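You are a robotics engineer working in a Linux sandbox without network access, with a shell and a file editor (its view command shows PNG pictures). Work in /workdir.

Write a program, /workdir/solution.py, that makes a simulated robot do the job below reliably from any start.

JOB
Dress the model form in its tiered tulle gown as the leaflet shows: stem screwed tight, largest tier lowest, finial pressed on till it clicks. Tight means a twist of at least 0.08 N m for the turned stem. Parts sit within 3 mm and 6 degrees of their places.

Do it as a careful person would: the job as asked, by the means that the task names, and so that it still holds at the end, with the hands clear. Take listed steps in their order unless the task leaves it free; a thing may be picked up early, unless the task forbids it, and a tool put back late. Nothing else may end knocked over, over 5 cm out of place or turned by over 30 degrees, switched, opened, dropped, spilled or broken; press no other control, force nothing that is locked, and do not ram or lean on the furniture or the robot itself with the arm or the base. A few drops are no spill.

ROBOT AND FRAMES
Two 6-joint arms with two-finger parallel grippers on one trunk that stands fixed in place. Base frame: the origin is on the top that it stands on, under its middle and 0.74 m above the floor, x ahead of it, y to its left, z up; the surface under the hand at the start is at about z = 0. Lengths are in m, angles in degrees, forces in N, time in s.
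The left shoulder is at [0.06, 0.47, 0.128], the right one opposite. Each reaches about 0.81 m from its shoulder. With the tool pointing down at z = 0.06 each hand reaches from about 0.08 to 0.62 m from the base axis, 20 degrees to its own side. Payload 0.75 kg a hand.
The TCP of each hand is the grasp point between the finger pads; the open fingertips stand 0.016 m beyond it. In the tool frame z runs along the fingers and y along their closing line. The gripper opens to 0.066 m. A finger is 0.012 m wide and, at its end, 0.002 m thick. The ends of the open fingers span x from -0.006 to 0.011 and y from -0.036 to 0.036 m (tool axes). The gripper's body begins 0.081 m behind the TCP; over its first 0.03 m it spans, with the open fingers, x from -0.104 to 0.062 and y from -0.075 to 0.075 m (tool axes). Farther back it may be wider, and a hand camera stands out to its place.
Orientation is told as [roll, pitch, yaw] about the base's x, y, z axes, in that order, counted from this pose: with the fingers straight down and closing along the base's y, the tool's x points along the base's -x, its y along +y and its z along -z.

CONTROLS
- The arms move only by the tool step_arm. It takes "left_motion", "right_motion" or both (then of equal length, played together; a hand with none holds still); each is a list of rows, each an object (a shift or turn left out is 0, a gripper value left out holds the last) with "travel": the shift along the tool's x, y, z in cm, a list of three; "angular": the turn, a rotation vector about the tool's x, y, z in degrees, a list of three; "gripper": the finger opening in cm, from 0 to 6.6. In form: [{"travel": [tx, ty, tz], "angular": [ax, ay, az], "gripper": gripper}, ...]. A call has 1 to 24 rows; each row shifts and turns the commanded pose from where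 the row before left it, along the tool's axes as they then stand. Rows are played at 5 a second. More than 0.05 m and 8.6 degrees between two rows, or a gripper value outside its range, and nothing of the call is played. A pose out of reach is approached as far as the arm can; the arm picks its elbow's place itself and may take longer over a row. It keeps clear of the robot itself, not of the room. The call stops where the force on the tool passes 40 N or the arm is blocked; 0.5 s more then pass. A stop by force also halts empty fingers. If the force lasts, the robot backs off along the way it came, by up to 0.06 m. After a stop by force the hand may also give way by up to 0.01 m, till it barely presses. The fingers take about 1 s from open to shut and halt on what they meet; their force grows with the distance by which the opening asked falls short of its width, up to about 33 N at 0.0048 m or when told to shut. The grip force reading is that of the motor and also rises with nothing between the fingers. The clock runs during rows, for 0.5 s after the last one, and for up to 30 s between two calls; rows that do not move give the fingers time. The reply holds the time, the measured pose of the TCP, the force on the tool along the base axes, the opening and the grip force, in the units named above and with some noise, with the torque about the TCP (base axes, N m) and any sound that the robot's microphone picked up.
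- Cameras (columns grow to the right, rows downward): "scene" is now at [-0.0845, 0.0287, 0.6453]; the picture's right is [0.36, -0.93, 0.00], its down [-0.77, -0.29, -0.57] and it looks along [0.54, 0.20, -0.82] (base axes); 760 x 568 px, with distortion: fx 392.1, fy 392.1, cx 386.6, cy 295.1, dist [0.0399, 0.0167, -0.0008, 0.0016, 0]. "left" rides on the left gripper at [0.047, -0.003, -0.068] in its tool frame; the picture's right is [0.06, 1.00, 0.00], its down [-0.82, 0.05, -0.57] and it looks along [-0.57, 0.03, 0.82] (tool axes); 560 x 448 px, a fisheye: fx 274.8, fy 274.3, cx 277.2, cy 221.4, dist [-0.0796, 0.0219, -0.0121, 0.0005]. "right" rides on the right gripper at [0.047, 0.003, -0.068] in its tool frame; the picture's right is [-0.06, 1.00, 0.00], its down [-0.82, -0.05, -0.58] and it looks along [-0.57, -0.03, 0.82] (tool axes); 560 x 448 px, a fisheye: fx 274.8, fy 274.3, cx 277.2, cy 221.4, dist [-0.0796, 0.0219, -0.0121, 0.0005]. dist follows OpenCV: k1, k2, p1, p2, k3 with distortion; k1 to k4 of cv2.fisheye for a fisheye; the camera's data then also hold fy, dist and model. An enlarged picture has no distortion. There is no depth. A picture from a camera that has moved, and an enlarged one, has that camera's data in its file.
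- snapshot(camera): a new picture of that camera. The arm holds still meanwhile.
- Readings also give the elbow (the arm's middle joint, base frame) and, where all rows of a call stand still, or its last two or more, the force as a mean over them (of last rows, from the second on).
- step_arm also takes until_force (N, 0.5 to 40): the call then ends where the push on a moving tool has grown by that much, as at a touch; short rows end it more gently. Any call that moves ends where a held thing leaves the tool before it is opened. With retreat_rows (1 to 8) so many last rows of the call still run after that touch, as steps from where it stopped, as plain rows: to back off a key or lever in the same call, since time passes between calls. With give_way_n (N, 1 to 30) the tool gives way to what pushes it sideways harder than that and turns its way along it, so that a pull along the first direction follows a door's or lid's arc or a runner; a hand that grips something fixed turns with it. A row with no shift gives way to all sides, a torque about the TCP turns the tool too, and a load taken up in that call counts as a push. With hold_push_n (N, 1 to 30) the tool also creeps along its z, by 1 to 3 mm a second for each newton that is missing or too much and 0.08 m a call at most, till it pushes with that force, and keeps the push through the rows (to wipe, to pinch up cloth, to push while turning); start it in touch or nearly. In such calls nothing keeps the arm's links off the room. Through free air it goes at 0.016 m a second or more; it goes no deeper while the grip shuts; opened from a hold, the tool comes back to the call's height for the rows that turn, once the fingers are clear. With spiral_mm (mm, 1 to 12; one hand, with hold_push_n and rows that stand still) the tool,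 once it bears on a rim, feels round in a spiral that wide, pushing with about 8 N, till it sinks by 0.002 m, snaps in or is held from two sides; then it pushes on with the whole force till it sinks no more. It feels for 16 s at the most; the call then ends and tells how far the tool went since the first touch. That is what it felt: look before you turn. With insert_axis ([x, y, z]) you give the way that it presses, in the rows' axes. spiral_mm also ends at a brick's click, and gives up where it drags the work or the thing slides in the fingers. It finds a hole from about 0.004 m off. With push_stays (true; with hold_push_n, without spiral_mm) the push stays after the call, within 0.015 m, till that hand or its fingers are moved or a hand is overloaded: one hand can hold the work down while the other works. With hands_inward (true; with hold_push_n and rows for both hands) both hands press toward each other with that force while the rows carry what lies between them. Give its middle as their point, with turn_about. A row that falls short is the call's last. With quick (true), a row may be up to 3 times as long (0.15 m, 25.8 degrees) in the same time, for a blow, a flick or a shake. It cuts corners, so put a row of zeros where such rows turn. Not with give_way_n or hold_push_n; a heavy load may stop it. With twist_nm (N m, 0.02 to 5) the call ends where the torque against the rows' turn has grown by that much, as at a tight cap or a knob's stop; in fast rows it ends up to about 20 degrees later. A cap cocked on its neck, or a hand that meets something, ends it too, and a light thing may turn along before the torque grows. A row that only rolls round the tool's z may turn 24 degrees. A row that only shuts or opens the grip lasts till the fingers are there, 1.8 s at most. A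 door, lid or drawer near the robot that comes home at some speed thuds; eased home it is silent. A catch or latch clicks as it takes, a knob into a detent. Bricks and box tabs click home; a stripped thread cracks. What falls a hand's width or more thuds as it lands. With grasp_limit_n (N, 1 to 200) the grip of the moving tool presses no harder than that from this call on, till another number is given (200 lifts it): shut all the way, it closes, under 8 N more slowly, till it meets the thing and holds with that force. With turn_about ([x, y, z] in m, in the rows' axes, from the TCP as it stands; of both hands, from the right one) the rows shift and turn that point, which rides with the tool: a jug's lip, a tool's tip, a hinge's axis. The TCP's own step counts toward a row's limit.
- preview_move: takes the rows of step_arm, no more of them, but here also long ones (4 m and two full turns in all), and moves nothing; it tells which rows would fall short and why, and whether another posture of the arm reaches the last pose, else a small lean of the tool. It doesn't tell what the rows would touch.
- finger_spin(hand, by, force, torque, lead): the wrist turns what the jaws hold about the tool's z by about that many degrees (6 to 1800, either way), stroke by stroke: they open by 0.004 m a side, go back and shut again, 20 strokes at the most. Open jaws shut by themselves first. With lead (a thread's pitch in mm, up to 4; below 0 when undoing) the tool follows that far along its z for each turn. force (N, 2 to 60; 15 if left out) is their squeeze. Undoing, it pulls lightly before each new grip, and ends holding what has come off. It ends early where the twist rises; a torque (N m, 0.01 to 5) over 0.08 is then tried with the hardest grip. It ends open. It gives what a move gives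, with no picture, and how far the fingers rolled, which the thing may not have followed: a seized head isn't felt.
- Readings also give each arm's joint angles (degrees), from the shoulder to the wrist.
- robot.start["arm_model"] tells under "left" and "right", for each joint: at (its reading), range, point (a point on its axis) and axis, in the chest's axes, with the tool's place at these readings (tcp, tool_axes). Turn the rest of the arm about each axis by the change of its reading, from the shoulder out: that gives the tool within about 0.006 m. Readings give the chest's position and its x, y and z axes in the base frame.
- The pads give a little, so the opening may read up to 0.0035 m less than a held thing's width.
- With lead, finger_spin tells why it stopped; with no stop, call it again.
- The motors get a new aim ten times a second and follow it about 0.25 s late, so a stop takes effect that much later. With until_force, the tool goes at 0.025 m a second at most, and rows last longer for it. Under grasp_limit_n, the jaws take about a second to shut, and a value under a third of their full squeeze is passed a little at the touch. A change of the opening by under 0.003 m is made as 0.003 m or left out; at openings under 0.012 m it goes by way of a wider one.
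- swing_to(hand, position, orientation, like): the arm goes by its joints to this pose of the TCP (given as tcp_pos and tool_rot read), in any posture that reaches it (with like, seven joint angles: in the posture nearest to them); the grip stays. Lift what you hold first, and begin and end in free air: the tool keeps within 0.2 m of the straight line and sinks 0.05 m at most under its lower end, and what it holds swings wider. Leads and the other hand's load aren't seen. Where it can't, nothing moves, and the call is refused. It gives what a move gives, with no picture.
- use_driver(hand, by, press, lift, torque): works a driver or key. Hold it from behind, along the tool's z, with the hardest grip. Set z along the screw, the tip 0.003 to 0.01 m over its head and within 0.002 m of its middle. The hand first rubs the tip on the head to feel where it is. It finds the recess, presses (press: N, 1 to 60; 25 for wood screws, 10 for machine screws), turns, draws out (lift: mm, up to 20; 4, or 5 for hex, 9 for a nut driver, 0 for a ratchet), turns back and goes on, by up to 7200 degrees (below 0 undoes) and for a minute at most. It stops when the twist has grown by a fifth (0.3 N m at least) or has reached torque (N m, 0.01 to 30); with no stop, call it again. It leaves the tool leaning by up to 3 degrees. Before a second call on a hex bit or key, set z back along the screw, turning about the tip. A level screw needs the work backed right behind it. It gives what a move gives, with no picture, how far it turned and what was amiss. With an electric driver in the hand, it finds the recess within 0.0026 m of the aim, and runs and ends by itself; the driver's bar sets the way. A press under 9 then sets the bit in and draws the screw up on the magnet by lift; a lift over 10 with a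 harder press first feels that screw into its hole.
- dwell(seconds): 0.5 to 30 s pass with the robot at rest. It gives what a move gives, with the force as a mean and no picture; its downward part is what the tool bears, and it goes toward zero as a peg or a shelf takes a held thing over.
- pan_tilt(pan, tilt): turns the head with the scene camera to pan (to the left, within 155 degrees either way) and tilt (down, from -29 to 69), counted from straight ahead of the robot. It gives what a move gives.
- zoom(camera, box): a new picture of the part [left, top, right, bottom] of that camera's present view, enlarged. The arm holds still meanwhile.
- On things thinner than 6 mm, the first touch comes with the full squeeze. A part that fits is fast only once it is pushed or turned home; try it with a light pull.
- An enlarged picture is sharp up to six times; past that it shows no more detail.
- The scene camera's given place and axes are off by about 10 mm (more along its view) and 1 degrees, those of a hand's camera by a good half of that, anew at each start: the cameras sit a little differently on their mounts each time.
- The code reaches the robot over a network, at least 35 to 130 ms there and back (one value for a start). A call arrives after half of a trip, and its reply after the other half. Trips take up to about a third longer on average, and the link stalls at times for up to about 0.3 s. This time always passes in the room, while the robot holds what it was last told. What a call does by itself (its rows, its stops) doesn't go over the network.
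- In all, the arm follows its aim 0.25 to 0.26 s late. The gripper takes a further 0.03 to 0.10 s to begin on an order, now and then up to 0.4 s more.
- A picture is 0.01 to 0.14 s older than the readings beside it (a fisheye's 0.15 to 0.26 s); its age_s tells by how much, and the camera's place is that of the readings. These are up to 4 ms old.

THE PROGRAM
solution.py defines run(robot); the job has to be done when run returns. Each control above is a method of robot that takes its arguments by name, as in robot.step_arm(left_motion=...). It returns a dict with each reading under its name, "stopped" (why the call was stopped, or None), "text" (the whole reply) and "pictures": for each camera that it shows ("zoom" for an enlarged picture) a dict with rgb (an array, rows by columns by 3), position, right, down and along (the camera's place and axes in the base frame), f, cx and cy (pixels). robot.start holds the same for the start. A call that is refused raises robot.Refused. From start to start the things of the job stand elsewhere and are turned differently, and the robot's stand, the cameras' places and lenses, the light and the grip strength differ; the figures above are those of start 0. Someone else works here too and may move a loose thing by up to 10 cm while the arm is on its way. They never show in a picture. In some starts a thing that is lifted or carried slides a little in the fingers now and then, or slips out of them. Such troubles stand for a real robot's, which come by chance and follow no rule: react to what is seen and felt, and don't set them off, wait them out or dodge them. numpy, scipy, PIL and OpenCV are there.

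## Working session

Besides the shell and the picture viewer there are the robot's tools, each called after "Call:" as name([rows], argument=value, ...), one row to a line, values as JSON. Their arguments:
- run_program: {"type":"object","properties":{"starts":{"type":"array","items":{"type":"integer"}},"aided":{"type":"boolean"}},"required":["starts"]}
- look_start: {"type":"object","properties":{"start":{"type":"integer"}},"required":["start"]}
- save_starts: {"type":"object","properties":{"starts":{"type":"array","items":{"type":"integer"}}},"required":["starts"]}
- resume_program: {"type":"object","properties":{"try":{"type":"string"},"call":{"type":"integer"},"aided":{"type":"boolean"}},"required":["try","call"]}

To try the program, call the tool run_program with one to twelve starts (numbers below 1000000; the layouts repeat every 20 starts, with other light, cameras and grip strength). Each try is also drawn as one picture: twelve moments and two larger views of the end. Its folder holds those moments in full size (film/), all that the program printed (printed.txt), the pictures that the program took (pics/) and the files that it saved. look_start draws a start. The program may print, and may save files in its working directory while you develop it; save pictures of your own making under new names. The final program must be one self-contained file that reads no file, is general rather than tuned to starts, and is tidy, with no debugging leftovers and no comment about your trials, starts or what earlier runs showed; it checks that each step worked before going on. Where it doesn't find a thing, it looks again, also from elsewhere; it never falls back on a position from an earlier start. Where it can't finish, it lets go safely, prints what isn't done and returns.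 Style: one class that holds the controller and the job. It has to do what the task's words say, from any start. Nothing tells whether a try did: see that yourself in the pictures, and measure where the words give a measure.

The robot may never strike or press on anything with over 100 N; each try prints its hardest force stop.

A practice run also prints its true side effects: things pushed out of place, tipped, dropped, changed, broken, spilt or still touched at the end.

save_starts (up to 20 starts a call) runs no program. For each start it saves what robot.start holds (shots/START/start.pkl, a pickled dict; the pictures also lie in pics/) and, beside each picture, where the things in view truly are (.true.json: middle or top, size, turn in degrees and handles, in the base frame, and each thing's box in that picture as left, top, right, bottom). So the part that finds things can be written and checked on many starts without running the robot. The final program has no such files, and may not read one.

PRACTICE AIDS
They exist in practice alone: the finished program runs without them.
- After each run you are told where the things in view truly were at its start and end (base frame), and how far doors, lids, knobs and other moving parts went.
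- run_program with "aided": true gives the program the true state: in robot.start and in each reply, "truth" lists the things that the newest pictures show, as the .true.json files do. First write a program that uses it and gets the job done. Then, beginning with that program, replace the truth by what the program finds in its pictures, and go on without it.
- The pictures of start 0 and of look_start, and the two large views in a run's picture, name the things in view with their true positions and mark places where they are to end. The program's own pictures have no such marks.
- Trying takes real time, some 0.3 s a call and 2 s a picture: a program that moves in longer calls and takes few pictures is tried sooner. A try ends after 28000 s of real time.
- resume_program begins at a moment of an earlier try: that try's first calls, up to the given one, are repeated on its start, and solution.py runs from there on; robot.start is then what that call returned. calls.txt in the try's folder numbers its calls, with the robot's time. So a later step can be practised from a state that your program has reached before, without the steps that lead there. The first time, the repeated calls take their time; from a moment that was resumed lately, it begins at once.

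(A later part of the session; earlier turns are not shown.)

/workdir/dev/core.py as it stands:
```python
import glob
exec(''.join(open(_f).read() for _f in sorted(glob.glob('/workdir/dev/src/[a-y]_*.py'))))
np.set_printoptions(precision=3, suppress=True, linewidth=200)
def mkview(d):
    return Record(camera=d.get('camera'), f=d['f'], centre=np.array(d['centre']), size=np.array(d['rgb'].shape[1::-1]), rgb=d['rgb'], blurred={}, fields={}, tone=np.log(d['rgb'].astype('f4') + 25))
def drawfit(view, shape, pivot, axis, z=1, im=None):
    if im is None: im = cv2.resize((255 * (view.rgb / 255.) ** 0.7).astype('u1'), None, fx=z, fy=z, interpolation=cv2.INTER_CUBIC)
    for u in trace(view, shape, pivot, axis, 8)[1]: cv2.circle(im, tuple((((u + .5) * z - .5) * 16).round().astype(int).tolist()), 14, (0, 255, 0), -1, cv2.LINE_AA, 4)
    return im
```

```bash
cd /workdir; ls dev | head -150; wc -l dev/src/*.py; diff -r dev/src dev/src_bak12; cat dev/build.sh
```

```text
__pycache__
build.sh
core.py
dims.json
drift.py
e1.py
e2.py
e3.py
e4.py
e40.py
e41.py
e5.py
e50.py
e51.py
e52.py
e6.py
e60.py
e61.py
e70.py
e71.py
e72.py
final_v1.py
final_v2.py
final_v3.py
fm.py
full.py
grid.py
harness.py
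harness_old.py
items.pkl
kin.py
kin0.py
lg.sh
lib0.py
logmont.py
mont.py
mv1.py
mv2.py
mv3.py
mv4.py
prof.py
q.py
r1.py
r2.py
r2x.py
r3.py
r4.py
res5.pkl
sim.py
src
src_bak1
src_bak10
src_bak11
src_bak12
src_bak2
src_bak3
src_bak4
src_bak5
src_bak6
src_bak7
src_bak8
src_bak9
t1.py
t10.py
t11.py
t12.py
t13.py
t14.py
t15.py
t16.py
t17.py
t18.py
t19.py
t2.py
t20.py
t3.py
t30.py
t31.py
t32.py
t33.py
t34.py
t35.py
t36.py
t37.py
t38.py
t39.py
t4.py
t40.py
t41.py
t42.py
t43.py
t44.py
t45.py
t46.py
t47.py
t48.py
t49.py
t5.py
t50.py
t51.py
t52.py
t53.py
t54.py
t55.py
t56.py
t57.py
t58.py
t59.py
t6.py
t60.py
t7.py
t70.py
t71.py
t72.py
t73.py
t8.py
t9.py
tab.py
tiles.py
vis.py
which.txt
x1.py
x10.py
x11.py
x12.py
x13.py
x14.py
x2.py
x3.py
x4.py
x5.py
x6.py
x7.py
x8.py
x9.py
zone_fit.pkl
zone_net.npy
  192 dev/src/a_head.py
  192 dev/src/b_geom.py
  188 dev/src/c_vision.py
   49 dev/src/d_colour.py
  447 dev/src/e_ctrl.py
  200 dev/src/f_find.py
  555 dev/src/g_job.py
    4 dev/src/z_run.py
 1827 total
diff -r dev/src/a_head.py dev/src_bak12/a_head.py
7d6
< from itertools import product
18d16
< LEVEL = 1 - UP
40d37
< SHORTS = (0, 0.004, 0.008)  # beside an arm's base, a part is taken so far short of its middle
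187,190d183
< 
< 
< class Cramped(Setback):
<     """No hand can get at a part."""
diff -r dev/src/e_ctrl.py dev/src_bak12/e_ctrl.py
240c240
<         tcp = tcp + 0.004 * unit((SHOULDER[arm.side] - tcp) * LEVEL)
---
>         tcp = tcp + 0.004 * unit((SHOULDER[arm.side] - tcp) * [1, 1, 0])
362c362
<         arm.snags += [goal, goal]
---
>         arm.snags.append(goal)
diff -r dev/src/f_find.py dev/src_bak12/f_find.py
118c118
<         spot = part.pivot * LEVEL + 0.02 * UP
---
>         spot = part.pivot * [1, 1, 0] + 0.02 * UP
diff -r dev/src/g_job.py dev/src_bak12/g_job.py
59c59
<         """Roomy places on the table, clear of the next part and of where the gown will hang."""
---
>         """Roomy places on the table, clear of where the gown will hang."""
62,66c62,64
<         kept = [(x, y, 0.16, 1) for x, y, _ in SHOULDER.values()]
<         kept.append((*self.home(part)[:2], HEM + 0.02, 1))
<         if part is not self.next_part():
<             kept.append((*self.next_part().pivot[:2], 0.1, 1))
<         room = gap(grid, self.obstacles([part]) + kept)
---
>         gown = (*self.home(part)[:2], HEM + 0.02, 1)
>         bases = [(x, y, 0.16, 1) for x, y, _ in SHOULDER.values()]
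>         room = gap(grid, [*self.obstacles([part]), gown, *bases])
93,96c91,92
<         outward = unit(min((part.pivot - base for base in SHOULDER.values()), key=length) * LEVEL)
<         for short, skew in product(SHORTS, SKEWS if abs(part.axis[2]) < 0.95 else [0]):
<             here = self.holds(part, part.pivot + short * outward, spin(skew * UP) @ part.axis,
<                               around, spare=0.003)
---
>         for skew in SKEWS:
>             here = self.holds(part, part.pivot, spin(skew * UP) @ part.axis, around, spare=0.003)
103c99
<         routes = [(link(here, goal) if to_form and not short else np.inf, goal)]
---
>         routes = [(link(here, goal) if to_form else np.inf, goal)]
119c115
<             raise Cramped(f'no hand can get at the {shape.label}')
---
>             raise Setback(f'no hand can get at the {shape.label}')
123c119
<                       skew=spin(skew * UP), short=short * outward, final=there is goal)
---
>                       skew=spin(skew * UP), final=there is goal)
141c137
<     def reach_for(self, arm, part, axes, grip, short=0):
---
>     def reach_for(self, arm, part, axes, grip):
144c140
<         tcp = grasp_point(shape, part.pivot + short, part.axis, grip, axes)
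---
>         tcp = grasp_point(shape, part.pivot, part.axis, grip, axes)
152c148
<         tcp = grasp_point(shape, part.pivot + short, part.axis, grip, axes)
---
>         tcp = grasp_point(shape, part.pivot, part.axis, grip, axes)
160c156
<         self.reach_for(arm, part, move.take, grip, move.short)
---
>         self.reach_for(arm, part, move.take, grip)
233c229
<         way = (self.parts['stem'].pivot - point) * LEVEL
---
>         way = (self.parts['stem'].pivot - point) * [1, 1, 0]
307c303
<             raise Cramped(f'no hand can get at the {part.shape.label} on the form')
---
>             raise Setback(f'no hand can get at the {part.shape.label} on the form')
454c450
<         """Moves a part out of the way. Gives whether there was room for that."""
---
>         """Moves a part away from the form, if there is room for it yet."""
457,458c453,454
<         except Cramped:
<             return False
---
>         except Setback:
>             return
460d455
<         return True
506,507c501
<         later = list(self.parts.values())[len(self.tower) + 1:]
<         for other in later:
---
>         for other in list(self.parts.values())[len(self.tower) + 1:]:
510,515c504
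<         try:
<             self.put_on(part)
<         except Cramped:
<             nearest = sorted(later, key=lambda other: length(other.pivot - part.pivot))[:4]
<             if not any(self.put_aside(other) for other in nearest):
<                 raise
---
>         self.put_on(part)
#!/bin/bash
# build.sh [experiment.py]  -> solution.py
cd /workdir
if [ -n "$1" ]; then cat dev/src/[a-y]_*.py dev/harness.py "$1" > solution.py; else cat dev/src/[a-z]_*.py > solution.py; fi
python3 -c "import ast;ast.parse(open('/workdir/solution.py').read())" && wc -l solution.py
```

```bash
cd /workdir; cp dev/final_v3.py solution.py; cat dev/src/a_head.py; cat dev/src/g_job.py
```

```text
"""Dresses the model form in its tiered tulle gown.

The head camera finds the parts, the hand cameras measure them by fitting their outlines, and the
same measurements calibrate both arms. Lengths are in m and angles in radians, except in the table
of parts, which is in mm.
"""
from itertools import product
from types import SimpleNamespace as Record

import cv2
import numpy as np
from scipy.optimize import linear_sum_assignment
from scipy.spatial import ConvexHull
from scipy.spatial.transform import Rotation

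DEG = np.pi / 180
UP = np.array([0.0, 0.0, 1.0])
LEVEL = 1 - UP

# ---------------------------------------------------------------------------------- the robot
SHOULDER = {'left': np.array([0.06, 0.47, 0.128]), 'right': np.array([0.06, -0.47, 0.128])}
UPPER_ARM = np.array([0.05955, 0.0, 0.3])
FOREARM = 0.3
HAND = 0.2
PINCH = 0.015  # the fingers taper, so they hold this far beyond the TCP
WIDE_OPEN = 0.066
GRIP_FORCE = 22
TOUCH = 9  # a force that friction in the joints doesn't explain
BASE_ZONE = 0.235  # nearer to an arm's base than this, the robot may bar its gripper
LEAD = np.array([0.6, 6, 1.5, 0.6, 0.6, 0.6])  # how fast a command runs ahead to take up friction
TOOL_DOWN = np.diag([-1.0, 1.0, -1.0])
JOINT_LOW = np.array([-150, -95, 34, -165, 12, -168]) * DEG
JOINT_HIGH = np.array([150, 66, 174, 165, 122, 168]) * DEG
PARKED = {'left': np.array([8, -25, 105, 0, 100, 0]) * DEG,
          'right': np.array([-3, -20, 105, 0, 95, 0]) * DEG}
LEANS = np.array([-38, -30, -20, -10, 0, 10, 20, 30, 40, 52])
SLANTS = np.unique([LEANS - 90, LEANS, LEANS + 90]) * DEG  # of the fingers against a part's axis
ENDWISE = len(SLANTS)  # one more way to hold a short part that lies: by its two ends
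SKEWS = np.array([0, 15, -15, 30, -30]) * DEG  # the closing fingers turn a lying part so far
SHORTS = (0, 0.004, 0.008)  # beside an arm's base, a part is taken so far short of its middle
# Upright cylinders (x, y, radius, top) around the head's pole and the bases of the arms.
BODY = [(0.0, 0.0, 0.055, 0.8)] + [
    (x, y, radius, top) for x, y, _ in SHOULDER.values()
    for radius, top in ((0.108, 0.01), (0.088, 0.035), (0.072, 0.08), (0.05, 0.17))]
# How far off the robot may be. A hand: six joint zeros, then shift and turn of the arm's base
# and of the camera on its mount. The left base defines the frame that everything is kept in.
DOUBT = {
    'left': np.r_[0, .3, .3, 4, 3, 3, 0, 0, .7, .2, .2, 0, 6, 6, 6, .4, .4, .4],
    'right': np.r_[2, .3, .3, 4, 3, 3, 10, 10, .7, .2, .2, 0, 6, 6, 6, .4, .4, .4],
    'scene': np.r_[np.zeros(12), 15, 15, 20, 1.5, 1.5, 1.5]}
DOUBT_UNITS = np.repeat([DEG, DEG, 0.001, DEG, 0.001, DEG], 3)


# ---------------------------------------------------------------------------------- the parts
# The least, usual and greatest lean of the fingers (degrees), with play for a misjudged tilt.
NARROW, MEDIUM, WIDE = (-43, 0, 15), (-43, 10, 57), (-54, 10, 84)


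def peg(z):
    return [(6, z, 'rs'), (6, z + 10, 'rs'), (4, z + 12, 'r'), (0, z + 12, '')]


def tier(label, radius, top, base):
    drop = top - 16
    return Record(
        label=label, pivot=top - 2, ball=26, rings=[(16.33, top - 15.2)],
        profile=[(0, 0, ''), (radius, 0, ''), (15.92, drop, 's'), (15.92, top - 0.8, 'rs'),
                 (15.14, top, 'r')] + peg(top),
        body=[(radius + 2, 0), (0.93 * radius, 0.35 * drop), (0.74 * radius, 0.62 * drop),
              (0.5 * radius, 0.84 * drop), (16, top)], colours=['black'], tilts=[0],
        hull=[(radius, 0.35 * drop), (0.9 * radius, 0.62 * drop), (0.7 * radius, 0.84 * drop),
              (0.46 * radius, drop), (16, top + 12)],
        grip=top - 9, width=32, leans=MEDIUM, mouth=top - 22, base=base, slide=12)


# In the order of the leaflet. Heights count from a part's bottom.
# profile: (radius, height, marks) from the bottom up; 'r' marks a rim that shows as an edge and
#   's' a side, up to the next row, that shows in silhouette. rings: thin bright lines.
# pivot, ball: height of the point that tells its position, and radius of a close look round it.
# body: (radius, height) round what has its colours. tilts: how it can rest, the usual way first.
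# hull: (radius, top) of cylinders that enclose it. grip, width, leans: how it is held.
# mouth: where its hole begins. slide: how far that goes over the peg below it.
# base: the height of its bottom over the table when it is on the form.
SHAPES = {
    'foot': Record(
        label='foot', pivot=16, ball=62, rings=[],
        profile=[(0, 0, ''), (53.9, 0, 'rs'), (53.9, 10, 'rs'), (48.1, 16, ''), (3.5, 20, 's'),
                 (3.5, 31.8, 'rs'), (2.9, 32.4, 'r'), (0, 32.4, '')],
        body=[(54, 0), (54, 10), (48, 16)], colours=['black'], tilts=[0],
        hull=[(54, 20), (4, 33)], grip=25, width=7, leans=MEDIUM, mouth=0, base=0, slide=0),
    'stem': Record(
        label='turned stem', pivot=26, ball=33, rings=[],
        profile=[(0, 8, ''), (4.05, 8, ''), (4.05, 0, 'r'), (12.75, 0, 'rs'), (13.6, 1.1, 'rs'),
                 (13.6, 12.1, 's'), (11.9, 15.4, 'rs'), (13.6, 18, 's'), (13.6, 38.9, 'rs'),
                 (12.75, 40, 'r')] + peg(40),
        body=[(13.6, 0), (13.6, 40)], colours=['brown'], tilts=[90, 0],
        hull=[(14, 52)], grip=26, width=27, leans=MEDIUM, mouth=0, base=20, slide=12.5),
    'cage': Record(
        label='hoop cage', pivot=60, ball=26, rings=[],
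        profile=[(0, 42, ''), (16.1, 42, 's'), (16.1, 63.2, 'rs'), (15.3, 64, 'r')] + peg(64),
        body=[(56, 0), (48, 18), (34, 32), (16, 64)], colours=['pale'], tilts=[0],
        hull=[(56, 18), (48, 32), (34, 46), (16, 76)],
        grip=55, width=32, leans=MEDIUM, mouth=40, base=20, slide=12),
    'largest': tier('largest tier', 80, 100, 6),
    'large': tier('large tier', 75, 80, 48),
    'medium': tier('medium tier', 64, 67, 83),
    'small': tier('small tier', 51, 53, 119),
    'sash': Record(
        label='satin sash', pivot=14, ball=26, rings=[(17.1, 0.9), (17.1, 14.7)],
        profile=[(0, 0, ''), (17.05, 0, 's'), (17.05, 15, 's'), (16.05, 16, 'r')] + peg(16),
        body=[(17, 0), (17, 16)], colours=['purple'], tilts=[0, 90, 134],
        hull=[(17, 28)], grip=8, width=34, leans=MEDIUM, mouth=0, base=172, slide=12),
    'bodice': Record(
        label='bodice', pivot=66, ball=48, rings=[],
        profile=[(0, 12, ''), (6.3, 12, ''), (6.3, 0, 'r'), (15.5, 0, 'r'), (22, 42, ''),
                 (12, 52, 's'), (12, 52.9, 'r'), (7.5, 52.9, 'rs'), (7.5, 71, 'rs'),
                 (6.25, 72.1, 'r'), (2.93, 72.1, 'rs'), (2.93, 79.05, 'rs'), (2, 80, 'r'),
                 (0, 80, '')],
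        body=[(16, 0), (22, 42), (7.5, 71), (3, 80)], colours=['purple', 'pale'],
        tilts=[0, 79, 110], hull=[(26, 50), (8, 80)],
        grip=61, width=15, leans=WIDE, mouth=0, base=188, slide=12),
    'ruff': Record(
        label='neck ruff', pivot=7, ball=22, rings=[],
        profile=[(7.88, 0, 'rs'), (27, 0, ''), (12.05, 3.5, 'rs'), (12.05, 11, 'r'),
                 (7.88, 11, 'r'), (7.88, 0, '')],
        body=[(28, 0), (12, 11)], colours=['black'], tilts=[0],
        hull=[(29, 4), (12, 11)], grip=7.5, width=24, leans=NARROW, mouth=0, base=240.7, slide=19),
    'choker': Record(
        label='pearl choker', pivot=4, ball=20, rings=[],
        profile=[(7.9, 0, 'rs'), (11.6, 0, ''), (11.6, 5, ''), (9.65, 8.1, 'r'), (7.9, 8.1, 'r'),
                 (7.9, 0, '')],
        body=[(11.5, 2), (11.5, 6), (9.5, 0)], colours=['pale'], tilts=[0],
        hull=[(12, 8)], grip=3.5, width=23, leans=NARROW, mouth=0, base=251.3, slide=8.7),
    'finial': Record(
        label='finial', pivot=13, ball=21, rings=[],
        profile=[(0, 8, ''), (3.28, 8, ''), (3.28, 0, 'r'), (9.44, 0, 'rs'), (9.88, 1.1, 's'),
                 (9.88, 12, 'rs'), (4.9, 15, 'rs'), (4.9, 16, 'rs'), (7.41, 20, 'rs'),
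                 (4.9, 24.5, 'r'), (0, 26, '')],
        body=[(10, 0), (10, 12), (7.4, 20), (4.9, 24.5)], colours=['brown'], tilts=[90, 0],
        hull=[(10, 26)], grip=7.5, width=20, leans=MEDIUM, mouth=0, base=260, slide=8)}
# How parts look in their places. From near by, the foot's gold line shows, and the neck and its
# pin show through ruff and choker. probes: a ring on the part and one on the pale neck. The first
# counts as black where it is darker than the second by dark, which tells what part is there.
IN_PLACE = {
    'foot': dict(
        profile=[(0, 0, ''), (53.9, 0, 'rs'), (53.9, 10, 'rs'), (48.1, 15.2, ''), (0, 20, '')],
        rings=[(46.85, 15.6)]),
    'ruff': dict(
        profile=[(0, 0, ''), (27, 0, ''), (12.1, 3.2, 'rs'), (12.1, 11, 'r'), (7.88, 11, 'r'),
                 (7.5, 11, 's'), (7.5, 18.1, 'rs'), (6.25, 19.2, 'r'), (2.9, 19.2, 'rs'),
                 (2.9, 26.1, 'rs'), (2, 27.1, 'r'), (0, 27.1, '')],
        probes=[(12, 6.5), (5, 19.2)], dark=0.55),
    'choker': dict(
        profile=[(0, -11, ''), (27, -11, ''), (12.15, -7.5, 'rs'), (12.15, 0.5, 'r'),
                 (11.6, 0.6, ''), (11.6, 5, ''), (9.62, 8.1, 'r'), (7.8, 8.1, 'r'), (6.25, 8.7, ''),
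                 (2.88, 8.7, 'rs'), (2.88, 15.6, 'rs'), (2, 16.66, 'r'), (0, 16.66, '')],
        probes=[(10, 7.5), (5, 8.7)], dark=0.15)}
WORN = {name: Record(**{**vars(shape), **IN_PLACE.get(name, {})}) for name, shape in SHAPES.items()}
# The bodice isn't round, but it lies on its front or back and then shows its full width.
LYING = {'bodice': Record(**{**vars(SHAPES['bodice']), 'profile': [
    *SHAPES['bodice'].profile[:3], (16, 0, 'rs'), (18.2, 10, 's'), (21.1, 20, 's'), (23.8, 30, 's'),
    (26.2, 41, ''), *SHAPES['bodice'].profile[5:]]})}
# The ruff with its frill on top. Let go on its edge with the tilt TIPPING, it tips right side up.
OVERTURNED = Record(**{**vars(SHAPES['ruff']), **dict(
    body=[(12, 0), (28, 9)], hull=[(29, 11)], grip=7.5, width=55, leans=WIDE)})
TIPPING = 110 * DEG
FLAT = ('ruff', 'choker')
UNFASTENED = {'stem': 0.0045, 'finial': 0.0015}  # how high these stand till screwed or pressed
FINIAL_KNOB = Record(height=24, width=0.02, beyond=0.008)  # a grasp that clears its shoulder
FOOT_TOP = 0.0175
HEM = 0.08
THREAD_LEAD = 0.0015
TIGHT, FIRM = 0.135, 0.18  # the least and the wanted twist as read (N m); 0.025 of it is friction
# Middle and spread of lightness, red over green and blue over green (logarithms), against wood.
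COLOURS = {'wood': ((0, 0, 0), (0.25, 0.04, 0.05)),
           'shade': ((-0.35, -0.03, 0.05), (0.2, 0.035, 0.05)),
           'black': ((-0.42, -0.18, 0.245), (0.3, 0.05, 0.06)),
           'brown': ((-0.42, 0.09, 0.04), (0.22, 0.055, 0.08)),
           'pale': ((0.4, -0.12, 0.12), (0.25, 0.05, 0.06)),
           'purple': ((-0.1, 0.08, 0.65), (0.35, 0.11, 0.17))}
# The stretch of table that is searched: its middle and half its size.
TABLE_MIDDLE, TABLE_REACH = np.array([0.28, 0.18, 0.02]), np.array([0.28, 0.5])


class Setback(Exception):
    """A step did not work out."""


class Cramped(Setback):
    """No hand can get at a part."""


    # ------------------------------------------------------------------------------ planning
    def holds(self, part, pivot, axis, cylinders, headroom=0.05, spare=0.006):
        """For each arm and slant, the best way to hold a part at a pose, and what it costs."""
        shape, axes = part.shape, approaches(part.shape, axis)
        tcp = np.array([grasp_point(shape, pivot, axis, grasp(shape, slant), ways)
                        for slant, ways in enumerate(axes)])
        lean = np.arctan2(-axes[..., 2, 0], -axes[..., 2, 2])
        opening = opening_for(shape.width / 1000)
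        least, usual, greatest = np.radians(shape.leans)
        fits = (lean > least) & (lean < greatest) & (lowest_point(tcp, axes, opening) > -0.001)
        unusual = (lean - usual) ** 2 + 4 * abs(axes[..., 2, 1])
        unusual[ENDWISE:] += 2
        best = Record(pivot=pivot, axis=axis, cost=np.full((2, ENDWISE + 1), np.inf),
                      axes=np.zeros((2, ENDWISE + 1, 3, 3)))
        for hand, (side, arm) in enumerate(self.arms.items()):
            low = self.joints_for(side, tcp, axes)
            high = self.joints_for(side, tcp + headroom * UP, axes)
            able = (fits & (joint_room(low) > 2 * DEG) & (joint_room(high) > 0)
                    & (base_distance(low) > 0.7 * BASE_ZONE))
            if not able.any():
                continue
            room = np.zeros(lean.shape)
            room[able] = self.clearance(side, low[able], hand_points(opening), cylinders)
            costs = (unusual + 3 * np.maximum(1 - room / 0.03, 0) ** 2
                     + posture_cost(low) + 0.3 * posture_cost(high)
                     + sum(np.exp(-4 * length(low - snag) ** 2) for snag in arm.snags))
            for slant, cost in enumerate(costs):
                for k in cost.argsort():
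                    way = slant, k
                    if room[way] > spare and self.permitted(arm, tcp[way], axes[way]):
                        best.cost[hand, slant], best.axes[hand, slant] = cost[k], axes[way]
                        break
        return best

    def home(self, part):
        """Where a part's pivot belongs on the form."""
        top = self.tower[-1] if self.tower else self.parts['foot']
        return np.r_[top.pivot[:2], (part.shape.base + part.shape.pivot) / 1000]

    def earlier(self, part):
        parts = list(self.parts.values())
        return parts[:parts.index(part)]

    def gown(self, part):
        """Cylinders around the form as it will be when a part's turn comes."""
        return [cylinder for other in self.earlier(part)
                for cylinder in hull_cylinders(other.shape, self.home(other), UP)]

    def form_holds(self, part, headroom):
        others = self.obstacles([part, *self.earlier(part)])
        goal = self.holds(part, self.home(part), UP, others, headroom)
        if part.name == 'stem':
            goal.cost[:, np.flatnonzero(SLANTS)] = np.inf
        elif part.name != 'finial':  # held aslant, a part hides the peg from the camera
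            goal.cost[:, np.flatnonzero(SLANTS > 35 * DEG)] += 2
        return goal

    def free_spots(self, part, count=10):
        """Roomy places on the table, clear of the next part and of where the gown will hang."""
        radius = max(part.shape.hull[0][0], part.shape.hull[-1][1] / 2) / 1000
        grid = np.mgrid[0.05:0.6:0.015, -0.3:0.7:0.015, 0:1].reshape(3, -1).T
        kept = [(x, y, 0.16, 1) for x, y, _ in SHOULDER.values()]
        kept.append((*self.home(part)[:2], HEM + 0.02, 1))
        if part is not self.next_part():
            kept.append((*self.next_part().pivot[:2], 0.1, 1))
        room = gap(grid, self.obstacles([part]) + kept)
        room = np.minimum(room, 0.02 - self.outside(grid))
        merit = np.minimum(room - radius, 0.06) - 0.02 * length(grid - part.pivot)
        merit[room - radius < 0.012] = -np.inf
        spots = []
        while len(spots) < count and merit.max() > -np.inf:
            spots.append(grid[merit.argmax()])
            merit[length(grid - spots[-1]) < 0.06] = -np.inf
        return spots
< truncated lines 267-438 >
...        miss = now + now_axes @ mouth - home
            over = miss[2] - depth
            if bearing > (0 if miss[2] < 0.002 or over > -0.001 else 1):
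                return miss[2]
            if miss[2] < -0.005:
                return None
            step, aside = np.clip(0.5 * over, 0.0025, 0.03), 0
            if 0.001 < over < 0.005 and length(miss[:2]) > play and corrections:
                step, corrections = 0.0003, corrections - 1
            elif over < -0.004:
                step, aside = np.clip(miss[2] + 0.001, 0.002, 0.006), 1.5 * inward
            path = self.line(arm, tcp + aside + (miss[2] - step) * UP, axes)
            push = self.follow(arm, path, rest=2)[arm.side + '_mean force'][2]
            if over - step > 0.004:
                free = np.clip(push, free, 4)
            bearing = bearing + 1 if push > free + 4.5 else 0
        raise Setback(f'the {load.part.shape.label} does not go down')

    def measure_peg(self, part, move):
        """Has the hand that is to fetch a part look at the peg first, as the part will hide it."""
        arm, below = self.use(move.side), self.tower[-1]
        tcp = grasp_point(part.shape, move.pivot, UP, grasp(part.shape), move.put)
        self.travel(arm, self.joints_for(arm.side, tcp + 0.04 * UP, move.put), grip=WIDE_OPEN)
        fit = self.sight(arm.side, below.shape, below.pivot, UP, 0.012)
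        if fit:
            below.mark = None
            self.note(below, fit)

    def slide_on(self, arm, move):
        """Slides the load over the peg on top of the form."""
        part, below = arm.load.part, self.tower[-1]
        depth, play = part.shape.slide / 1000, 0.0008 if part.name in UNFASTENED else 0.0012
        tcp, axes = self.carrying(arm.load, self.home(part), UP, move.put)
        hover = (depth + part.shape.mouth / 1000 + 0.03) * UP
        self.travel(arm, self.joints_for(arm.side, tcp + hover, axes))
        for attempt in range(10):
            if not self.check_load(arm):
                break
            if part.shape.mouth == 0:
                fit = self.sight(arm.side, WORN[below.name], below.pivot, UP, 0.006)
                if fit and fit.power > (0.36 if below.name in FLAT else 0.45):
                    below.mark = None if attempt else below.mark
                    self.note(below, fit)
                elif below.name == 'foot' and not fit:
                    break
            spiral = 0.7 * play * attempt ** 0.5 if attempt > 2 else 0
            aside = spiral * euler('ZY', 2.4 * attempt, 0)[:, 0]
            tcp, axes = self.carrying(arm.load, self.home(part) + aside, UP, move.put)
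            left = self.lower(arm, tcp, axes, depth, play)
            if left is not None and left < depth - 0.0035:  # it may have slid in the fingers
                return
            self.follow(arm, self.line(arm, tcp + (depth + 0.03) * UP, axes), rest=2)
            if left is None:
                break
        raise Setback(f'the {part.shape.label} does not go onto the {below.shape.label}')

    # ------------------------------------------------------------------------------ fastening
    def take_on_form(self, part, grip):
        """Brings the handiest open fingers round a part that is on the form. Gives their arm."""
        holds = self.form_holds(part, 0.075)
        if holds.cost.min() == np.inf:
            raise Cramped(f'no hand can get at the {part.shape.label} on the form')
        hand, slant = np.unravel_index(holds.cost.argmin(), holds.cost.shape)
        arm = self.use(list(self.arms)[hand])
        self.reach_for(arm, part, align(UP, part.axis) @ holds.axes[hand, slant], grip)
        return arm

    def roll(self, arm, angle, lead=0):
        """Turns the wrist to an angle, along a thread. Gives the twist that it then feels."""
        turn = angle - arm.aim[5]
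        sink, count = lead * turn / (2 * np.pi), int(abs(turn) / (23.5 * DEG)) + 1
        reply = self.send(arm, [{'travel': [0, 0, 100 * sink]},
                                *[{'angular': [0, 0, turn / DEG / count]}] * count])
        tcp, axes, _, _ = arm_chain(np.r_[arm.aim[:5], angle])
        arm.aim = arm_joints(tcp + sink * axes[:, 2], axes)
        return reply[arm.side + '_ft_torque'][2]

    def roll_range(self, arm):
        """Between which angles a wrist can turn freely where it is."""
        angles = np.arange(-140, 141, 10) * DEG
        postures = np.c_[np.tile(arm.joints[:5], (len(angles), 1)), angles]
        room = self.clearance(arm.side, postures, hand_points(0.045), self.obstacles(
            [self.parts['foot'], self.parts['stem']]))
        tight = angles[(room < 0.008) | (joint_room(postures) < -2 * DEG)]
        return (tight[tight < arm.joints[5]].max(initial=-150 * DEG) + 10 * DEG,
                tight[tight > arm.joints[5]].min(initial=150 * DEG) - 10 * DEG)

    def stroke(self, arm, end):
        """Turns the gripped stem on, bearing on it lightly. Gives whether it has got tight."""
        sag, strains = arm.sag, []
        self.shift(arm, -0.003 * UP)
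        # Strained any more often, the stem would roll out of fingers that slip.
        while arm.aim[5] < end - 4 * DEG and len(strains) < 3 and max(strains, default=0) < FIRM:
            angle = min(arm.aim[5] + (8 if strains else 18) * DEG, end)
            twists = [self.roll(arm, angle, THREAD_LEAD)]
            while len(twists) < 5 and np.mean(twists) > 0.7 * TIGHT:
                twists.append(self.robot.dwell(seconds=0.5)[arm.side + '_ft_torque'][2])
            if len(twists) == 5:
                strains.append(np.mean(twists))
        arm.sag = sag
        self.shift(arm, 0.0003 * UP)
        return max(strains, default=0) > TIGHT

    def screw(self, part):
        """Turns the stem down, stroke by stroke, till it is tight."""
        arm = self.take_on_form(part, grasp(part.shape))
        first, last = self.roll_range(arm)
        for _ in range(int(2000 * DEG / max(last - first, 60 * DEG))):
            self.roll(arm, first)
            fit = self.sight(arm.side, part.shape, part.pivot, UP, 0.006)
            centre = self.seen_pose(fit)[0] if fit else part.pivot
            _, axes = self.tool_pose(arm.side)
            self.settle(arm, np.r_[centre[:2], self.home(part)[2] + 0.002 + PINCH],
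                        align(axes[:, 2], -UP) @ axes, 0.0008)
            self.squeeze(arm, 0)
            if abs(arm.width - part.shape.width / 1000) > 0.005:
                raise Setback('the stem is not in the fingers')
            if self.stroke(arm, last):
                self.let_go(arm)
                self.look_after(arm, part)
                return
            self.squeeze(arm, opening_for(arm.width))
        raise Setback('the stem does not get tight')

    def take_knob(self, part):
        """Grips the finial by its knob, over its shoulder. Gives the arm and the tool's pose."""
        arm = self.take_on_form(part, FINIAL_KNOB)
        self.squeeze(arm, 0)
        if arm.width < 0.007:
            raise Setback('the finial is not in the fingers')
        return arm, *self.tool_pose(arm.side)

    def press(self, part):
        """Pushes the finial down till it clicks."""
        arm, tcp, axes = self.take_knob(part)
        for _ in range(40):
            sunk = tcp[2] - self.tool_pose(arm.side)[0][2]
            reply = self.follow(arm, self.line(arm, tcp - (sunk + 0.002) * UP, axes), rest=2)
            if self.clicked or sunk > 0.01 or reply[arm.side + '_mean force'][2] > 36:
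                break
        for _ in range(8):
            reply = self.follow(arm, self.line(arm, tcp + 0.001 * UP, axes), rest=2)
            if reply[arm.side + '_mean force'][2] < 8:
                break
        self.let_go(arm)
        if not self.clicked:
            raise Setback('the finial does not click')
        self.look_after(arm, part)

    def straighten(self, part):
        """Eases the finial over the stem, if the parts between have shifted in their play."""
        for _ in range(3):
            if length(self.to_stem(part.pivot)) < 0.0018:
                return
            arm, tcp, axes = self.take_knob(part)
            self.settle(arm, tcp + self.to_stem(part.pivot, 0.003), axes, 0.0006)
            self.let_go(arm)
            self.look_after(arm, part)

    # ------------------------------------------------------------------------------ the job
    def sits(self, part, fit, rise=0):
        """Whether a sighting shows a part on its peg and no more than rise over its place."""
        pivot, axis = self.seen_pose(fit)
        eye, _ = self.camera_pose(fit.camera, fit.reading)
        ray, miss = unit(pivot - eye), pivot - self.home(part)
        miss = miss - ray * np.clip((miss - rise * UP) @ ray, -0.0015, 0.0015)
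        return (length(miss[:2]) < 0.005 and -0.003 < miss[2] < rise + 0.002
                and angle_between(axis, UP) < (8 if part.name in FLAT else 5) * DEG)

    def look_after(self, arm, part):
        """Measures a part that a hand has just left on the form."""
        fit = self.sight(arm.side, WORN[part.name], self.home(part), UP, 0.01)
        if not fit or not self.sits(part, fit, UNFASTENED.get(part.name, 0)):
            fit = self.look_on_form(part)
        if not fit:
            part.lost = True
            raise Setback(f'the {part.shape.label} did not stay on the form')
        self.note(part, fit)

    def put_on(self, part):
        """Brings a part onto the form, unless it is there already, and fastens it."""
        rise = UNFASTENED.get(part.name, 0)
        if not (part.fit and self.sits(part, part.fit, rise)):
            for detours in range(5):
                move = self.plan(part, detours=detours)
                if move.final and part.shape.mouth and not self.over_form(part):
                    self.measure_peg(part, move)
                arm = self.pick(part, move)
                if move.final:
                    break
                self.set_down(arm, move)
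            else:
                raise Setback(f'the {part.shape.label} does not get to the form')
            self.clicked = False
            self.slide_on(arm, move)
            self.let_go(arm)
            self.look_after(arm, part)
        if part.name == 'stem' and self.sits(part, part.fit, rise):
            self.screw(part)
        elif part.name == 'finial' and self.sits(part, part.fit, rise):
            self.press(part)
            self.straighten(part)
        if not self.sits(part, part.fit):
            raise Setback(f'the {part.shape.label} does not sit in its place')
        self.tower.append(part)
        self.note(part, part.fit)

    def put_aside(self, part):
        """Moves a part out of the way. Gives whether there was room for that."""
        try:
            move = self.plan(part, to_form=False)
        except Cramped:
            return False
        self.set_down(self.pick(part, move), move)
        return True

    def prepare(self):
        """Finds the parts and calibrates the arms on them."""
        for arm in self.arms.values():
            if arm.joints[2] < JOINT_LOW[2]:  # an arm that is nearly straight follows rows badly
                self.swing(arm, PARKED[arm.side])
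        self.park_both()
        if self.area is None:
            self.read(self.robot.pan_tilt(pan=20, tilt=57))
            self.lenses['scene'] = self.robot.snapshot(camera='scene')['pictures']['scene']
            self.search_by_head()
            if len(self.lost_parts()) > 4:
                raise Setback('too few of the parts are in sight')
            self.ground = self.covered()
            self.area = ConvexHull(self.ground)
        for side in ('right', 'left'):
            if not self.arms[side].calibrated:
                self.calibrate_arm(self.use(side))
                self.check_table()

    def covered(self):
        """Points of the table that outline the parts."""
        return np.vstack([hull_points(part.shape, part.pivot, part.axis)[:, :2]
                          for part in self.parts.values() if not part.lost])

    def next_part(self):
        return list(self.parts.values())[len(self.tower)]

    def step(self):
        """Makes sure of where everything is, and does the leaflet's next step."""
        if not all(arm.calibrated for arm in self.arms.values()):
            self.prepare()
        for part in self.lost_parts():
            self.right_skirt(part)
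        self.park_both()
        self.check_form()
        self.check_table()
        part = self.next_part()
        if part.name == 'foot':
            self.search_by_hand(part)
            self.tower.append(part)
            return
        for other in self.lost_parts():
            self.search_by_hand(other)
        self.area = ConvexHull(np.vstack([self.ground, self.covered()]))
        later = list(self.parts.values())[len(self.tower) + 1:]
        for other in later:
            if len(self.tower) > 1 and self.in_the_way(other):
                self.put_aside(other)
        try:
            self.put_on(part)
        except Cramped:
            nearest = sorted(later, key=lambda other: length(other.pivot - part.pivot))[:4]
            if not any(self.put_aside(other) for other in nearest):
                raise

    def free_hands(self):
        """Sets down what the hands still hold, opens them and takes them out of the way."""
        self.read(self.robot.dwell(seconds=0.5))
        for arm in self.arms.values():
            if self.from_parked(arm) > 4 * DEG:
                arm.snags.append(arm.joints)
            if arm.adrift:
                self.swing(arm, arm.joints + arm.sag)
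            if arm.load and self.holding(arm):
                self.set_down(arm, self.plan(arm.load.part, to_form=False))
            elif arm.load:
                part, arm.load = arm.load.part, None
                part.lost, part.pivot = True, self.tool_pose(arm.side)[0]
            if arm.width < 0.04:
                self.squeeze(arm, 0.045)
        self.park_both()

    def attempt(self, action):
        """Whether an action goes through without a setback."""
        try:
            action()
        except (Setback, self.robot.Refused) as trouble:
            print(f'Setback: {trouble}')
            return False
        return True

    def dress(self):
        """Does the job. After a setback it frees its hands, looks round and tries again, but only
        so often without getting any further."""
        most, stalled, free = 0, 0, True
        while len(self.tower) < len(self.parts) and stalled < 24:
            free = self.attempt(self.step if free else self.free_hands)
            stalled = 0 if len(self.tower) > most else stalled + 1
            most = max(most, len(self.tower))
        for _ in range(4):
            if self.attempt(self.free_hands):
                break
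        missing = [part.shape.label for part in self.parts.values() if part not in self.tower]
        print('Not done: ' + ', '.join(missing) if missing else 'The form is dressed.')
```

```bash
cd /workdir; cat dev/sim.py; cat /tmp/rep.py; nproc
```

```text
exec(open('/workdir/dev/core.py').read())
import json, sys, pickle, time, builtins, os
sys.path.insert(0, '/workdir/dev'); import vis
RAD = dict(foot=54, stem=27, cage=56, largest=82, large=77, medium=66, small=53, sash=17, bodice=26, ruff=29, choker=12, finial=14)
def real(s):
    T = {}
    for f in glob.glob(f'/workdir/shots/{s}/**/*.true.json', recursive=True):
        d = json.load(open(f))
        for t in (d if isinstance(d, list) else d.get('things', [])):
            if t['name'] in vis.NAMES: T[vis.NAMES[t['name']]] = np.array(t['centre'][:2])
    return T
REAL = [real(s) for s in range(20)]
def mingap(L, k): return min(length(L[k] - L[j]) - (RAD[k] + RAD[j]) / 1000 for j in L if j != k)
def layout(rng):
    while True:
        B = REAL[rng.integers(20)]; L = {}; free_foot = rng.random() < 0.35
        for k in 'largest large small medium cage foot stem bodice ruff sash finial choker'.split():
            for _ in range(300):
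                if k in ('largest', 'large', 'small', 'medium', 'cage') or (k == 'foot' and not free_foot): p = B[k] + rng.normal(0, 0.02, 2)
                else: p = np.clip(REAL[rng.integers(20)][k] + rng.normal(0, 0.07, 2), [0.01, -0.18], [0.42, 0.61])
                L[k] = p; r = RAD[k] / 1000
                if (len(L) == 1 or mingap(L, k) > GAP) and length(p - [0.06, 0.47]) - r > 0.106 and length(p) - r > 0.088: break
            else: break
        else: return L
GAP = 0.02
H, n = 14, 11; NET = np.load('/workdir/dev/zone_net.npy')
def feats(J, O):
    tcp, axes, _, _ = arm_chain(J); r = length(tcp[..., :2]); u = tcp[..., :2] / r[..., None]
    rad = np.concatenate([u, 0 * u[..., :1]], -1); a = undo(axes, rad); up = axes[..., 2, :]
    return np.stack([(r - 0.13) / 0.02, (tcp[..., 2] + 0.128 - 0.022) / 0.02, a[..., 0], abs(a[..., 1]), a[..., 2] * 2, up[..., 0] * 2, (O - 0.05) / 0.03 + 0 * r, u[..., 0], abs(u[..., 1]), u[..., 1], (base_distance(J) - 0.2) / 0.02], -1)
def net(p, X):
    W = p[:n * H].reshape(n, H); h = np.tanh(X @ W + p[n * H:n * H + H]); return h @ p[-H - 1:-1] + p[-1], h
def barred(J, O): return (base_distance(J) < 0.165) | ((base_distance(J) < 0.225) & (net(NET, feats(J, O))[0] > 0))
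class Sim(Dresser):
    def __init__(s, L, rng):
        super().__init__(Record(start=pickle.load(open('/workdir/shots/0/start.pkl', 'rb')), Refused=KeyError, dwell=lambda **k: None))
        s.read = lambda r: None; s.true = {}; s.moves = []; s.msg = []
        for k, part in s.parts.items():
            tilt = 90 if k in ('stem', 'finial') else rng.choice([79, 0, 0, 0, 0, 0, 0, 0, 0, 0]) if k == 'bodice' else 0
            axis = euler('ZY', rng.uniform(0, 7), tilt * DEG)[:, 2]
            p = np.r_[L[k] - (middle_of(part.shape, np.zeros(3), axis))[:2], resting_height(part.shape, axis)]
            part.pivot, part.axis, part.lost, part.mark = p, axis, False, 0
        s.ground = s.covered(); s.area = ConvexHull(s.ground)
        for side, arm in s.arms.items(): arm.joints = arm.aim = PARKED[side]
    def prepare(s):
        for side in ('right', 'left'): s.calibrate_arm(s.use(side))
    def calibrate(s): pass
    def check_table(s): pass
    def check_form(s): pass
    def right_skirt(s, part): pass
    def search_by_hand(s, part): part.lost = False
    def permitted(s, arm, tcp, axes):
        s.asked = getattr(s, 'asked', 0)
        def preview_move(**k):
            s.asked += 1; return dict(text='body' if barred(s.way[-1], arm.width) else '')
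        s.robot.preview_move = preview_move
        def joints_for(*a): s.way = Dresser.joints_for(s, *a); return s.way
        s.joints_for = joints_for
        try: return super().permitted(arm, tcp, axes)
        finally: del s.joints_for
    def follow(s, arm, path, grip=None, **k):
        if len(path): arm.joints = arm.aim = path[-1]
        if grip: arm.width = grip
        return {arm.side + '_mean force': [0, 0, 0]}
    def squeeze(s, arm, opening, force=0): arm.width = opening or 0.027
    def holding(s, arm): return True
    def check_load(s, arm): arm.width = arm.load.width; return True
    def sight(s, camera, shape, pivot, axis, *a): return Record(pivot=pivot, axis=axis, camera=camera, reading=None, power=0.6)
    def seen_pose(s, fit): return fit.pivot, fit.axis
    def note(s, part, fit): part.pivot, part.axis, part.fit, part.lost = fit.pivot, fit.axis, fit, False
    def lower(s, arm, tcp, axes, depth, play): s.follow(arm, s.line(arm, tcp, axes)); return 0
    def roll(s, arm, angle, lead=0): arm.joints = arm.aim = np.r_[arm.joints[:5], angle]
    def stroke(s, arm, end): s.span = (end - arm.joints[5]) / DEG; s.roll(arm, end); return True
    def press(s, part): arm = s.take_knob(part)[0]; s.let_go(arm)
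    def pick(s, part, move): s.moves.append(part.name); return super().pick(part, move)
    def attempt(s, action):
        try: action()
        except Setback as e: s.msg.append((s.next_part().name if len(s.tower) < 12 else '-', str(e))); return False
        return True
ZONE = float(os.environ.get('ZONE', 0.85))
def trial(seed):
    rng = np.random.default_rng(seed); L = layout(rng) if seed >= 20 else REAL[seed]; t = time.time()
    S = Sim(L, rng); S.dress()
    return dict(seed=seed, L=L, n=len(S.tower), moves=S.moves, msg=S.msg, t=time.time() - t, span=getattr(S, 'span', 0))
if __name__ == '__main__':
    print = lambda *a: None
    from multiprocessing import Pool
    cv2.setNumThreads(1)
    with Pool(2) as p:
        R = []
        for r in p.imap_unordered(trial, range(int(sys.argv[1]), int(sys.argv[2]))):
            R.append(r)
            if r['msg'] or r['seed'] < 3: builtins.print(r['seed'], 'tower', r['n'], 'moves', len(r['moves']), f"{r['t']:.0f}s", 'foot', (1000 * r['L']['foot']).round(), sorted(set(r['msg'])), len(r['msg']), flush=True)
    builtins.print(len(R), 'done', sum(r['n'] == 12 for r in R), 'moves', np.bincount([len(r['moves']) for r in R]), 'span', np.percentile([r['span'] for r in R], [0, 5, 50]))
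    pickle.dump(R, open(f'/tmp/sim_{sys.argv[1]}.pkl', 'wb'))
import sys, pickle, numpy as np
from numpy.linalg import norm as length
RAD = dict(foot=54, stem=27, cage=56, largest=82, large=77, medium=66, small=53, sash=17, bodice=26, ruff=29, choker=12, finial=14)
R = pickle.load(open(f'/tmp/sim_{sys.argv[1]}.pkl', 'rb'))
for r in sorted(R, key=lambda r: r['seed']):
    if r['msg']:
        k = r['msg'][-1][0]; L = r['L']; p = L[k]
        near = sorted((length(L[k] - L[j]) - (RAD[k] + RAD[j]) / 1000, j) for j in L if j != k)[:2]
        print(r['seed'], r['n'], k, (1000 * p).round(), f"left {1000 * length(p - [0.06, 0.47]):.0f} pole {1000 * length(p):.0f} foot", (1000 * L['foot']).round(), [(j, round(1000 * g)) for g, j in near], len(r['msg']), r['msg'][-1][1])
2
```

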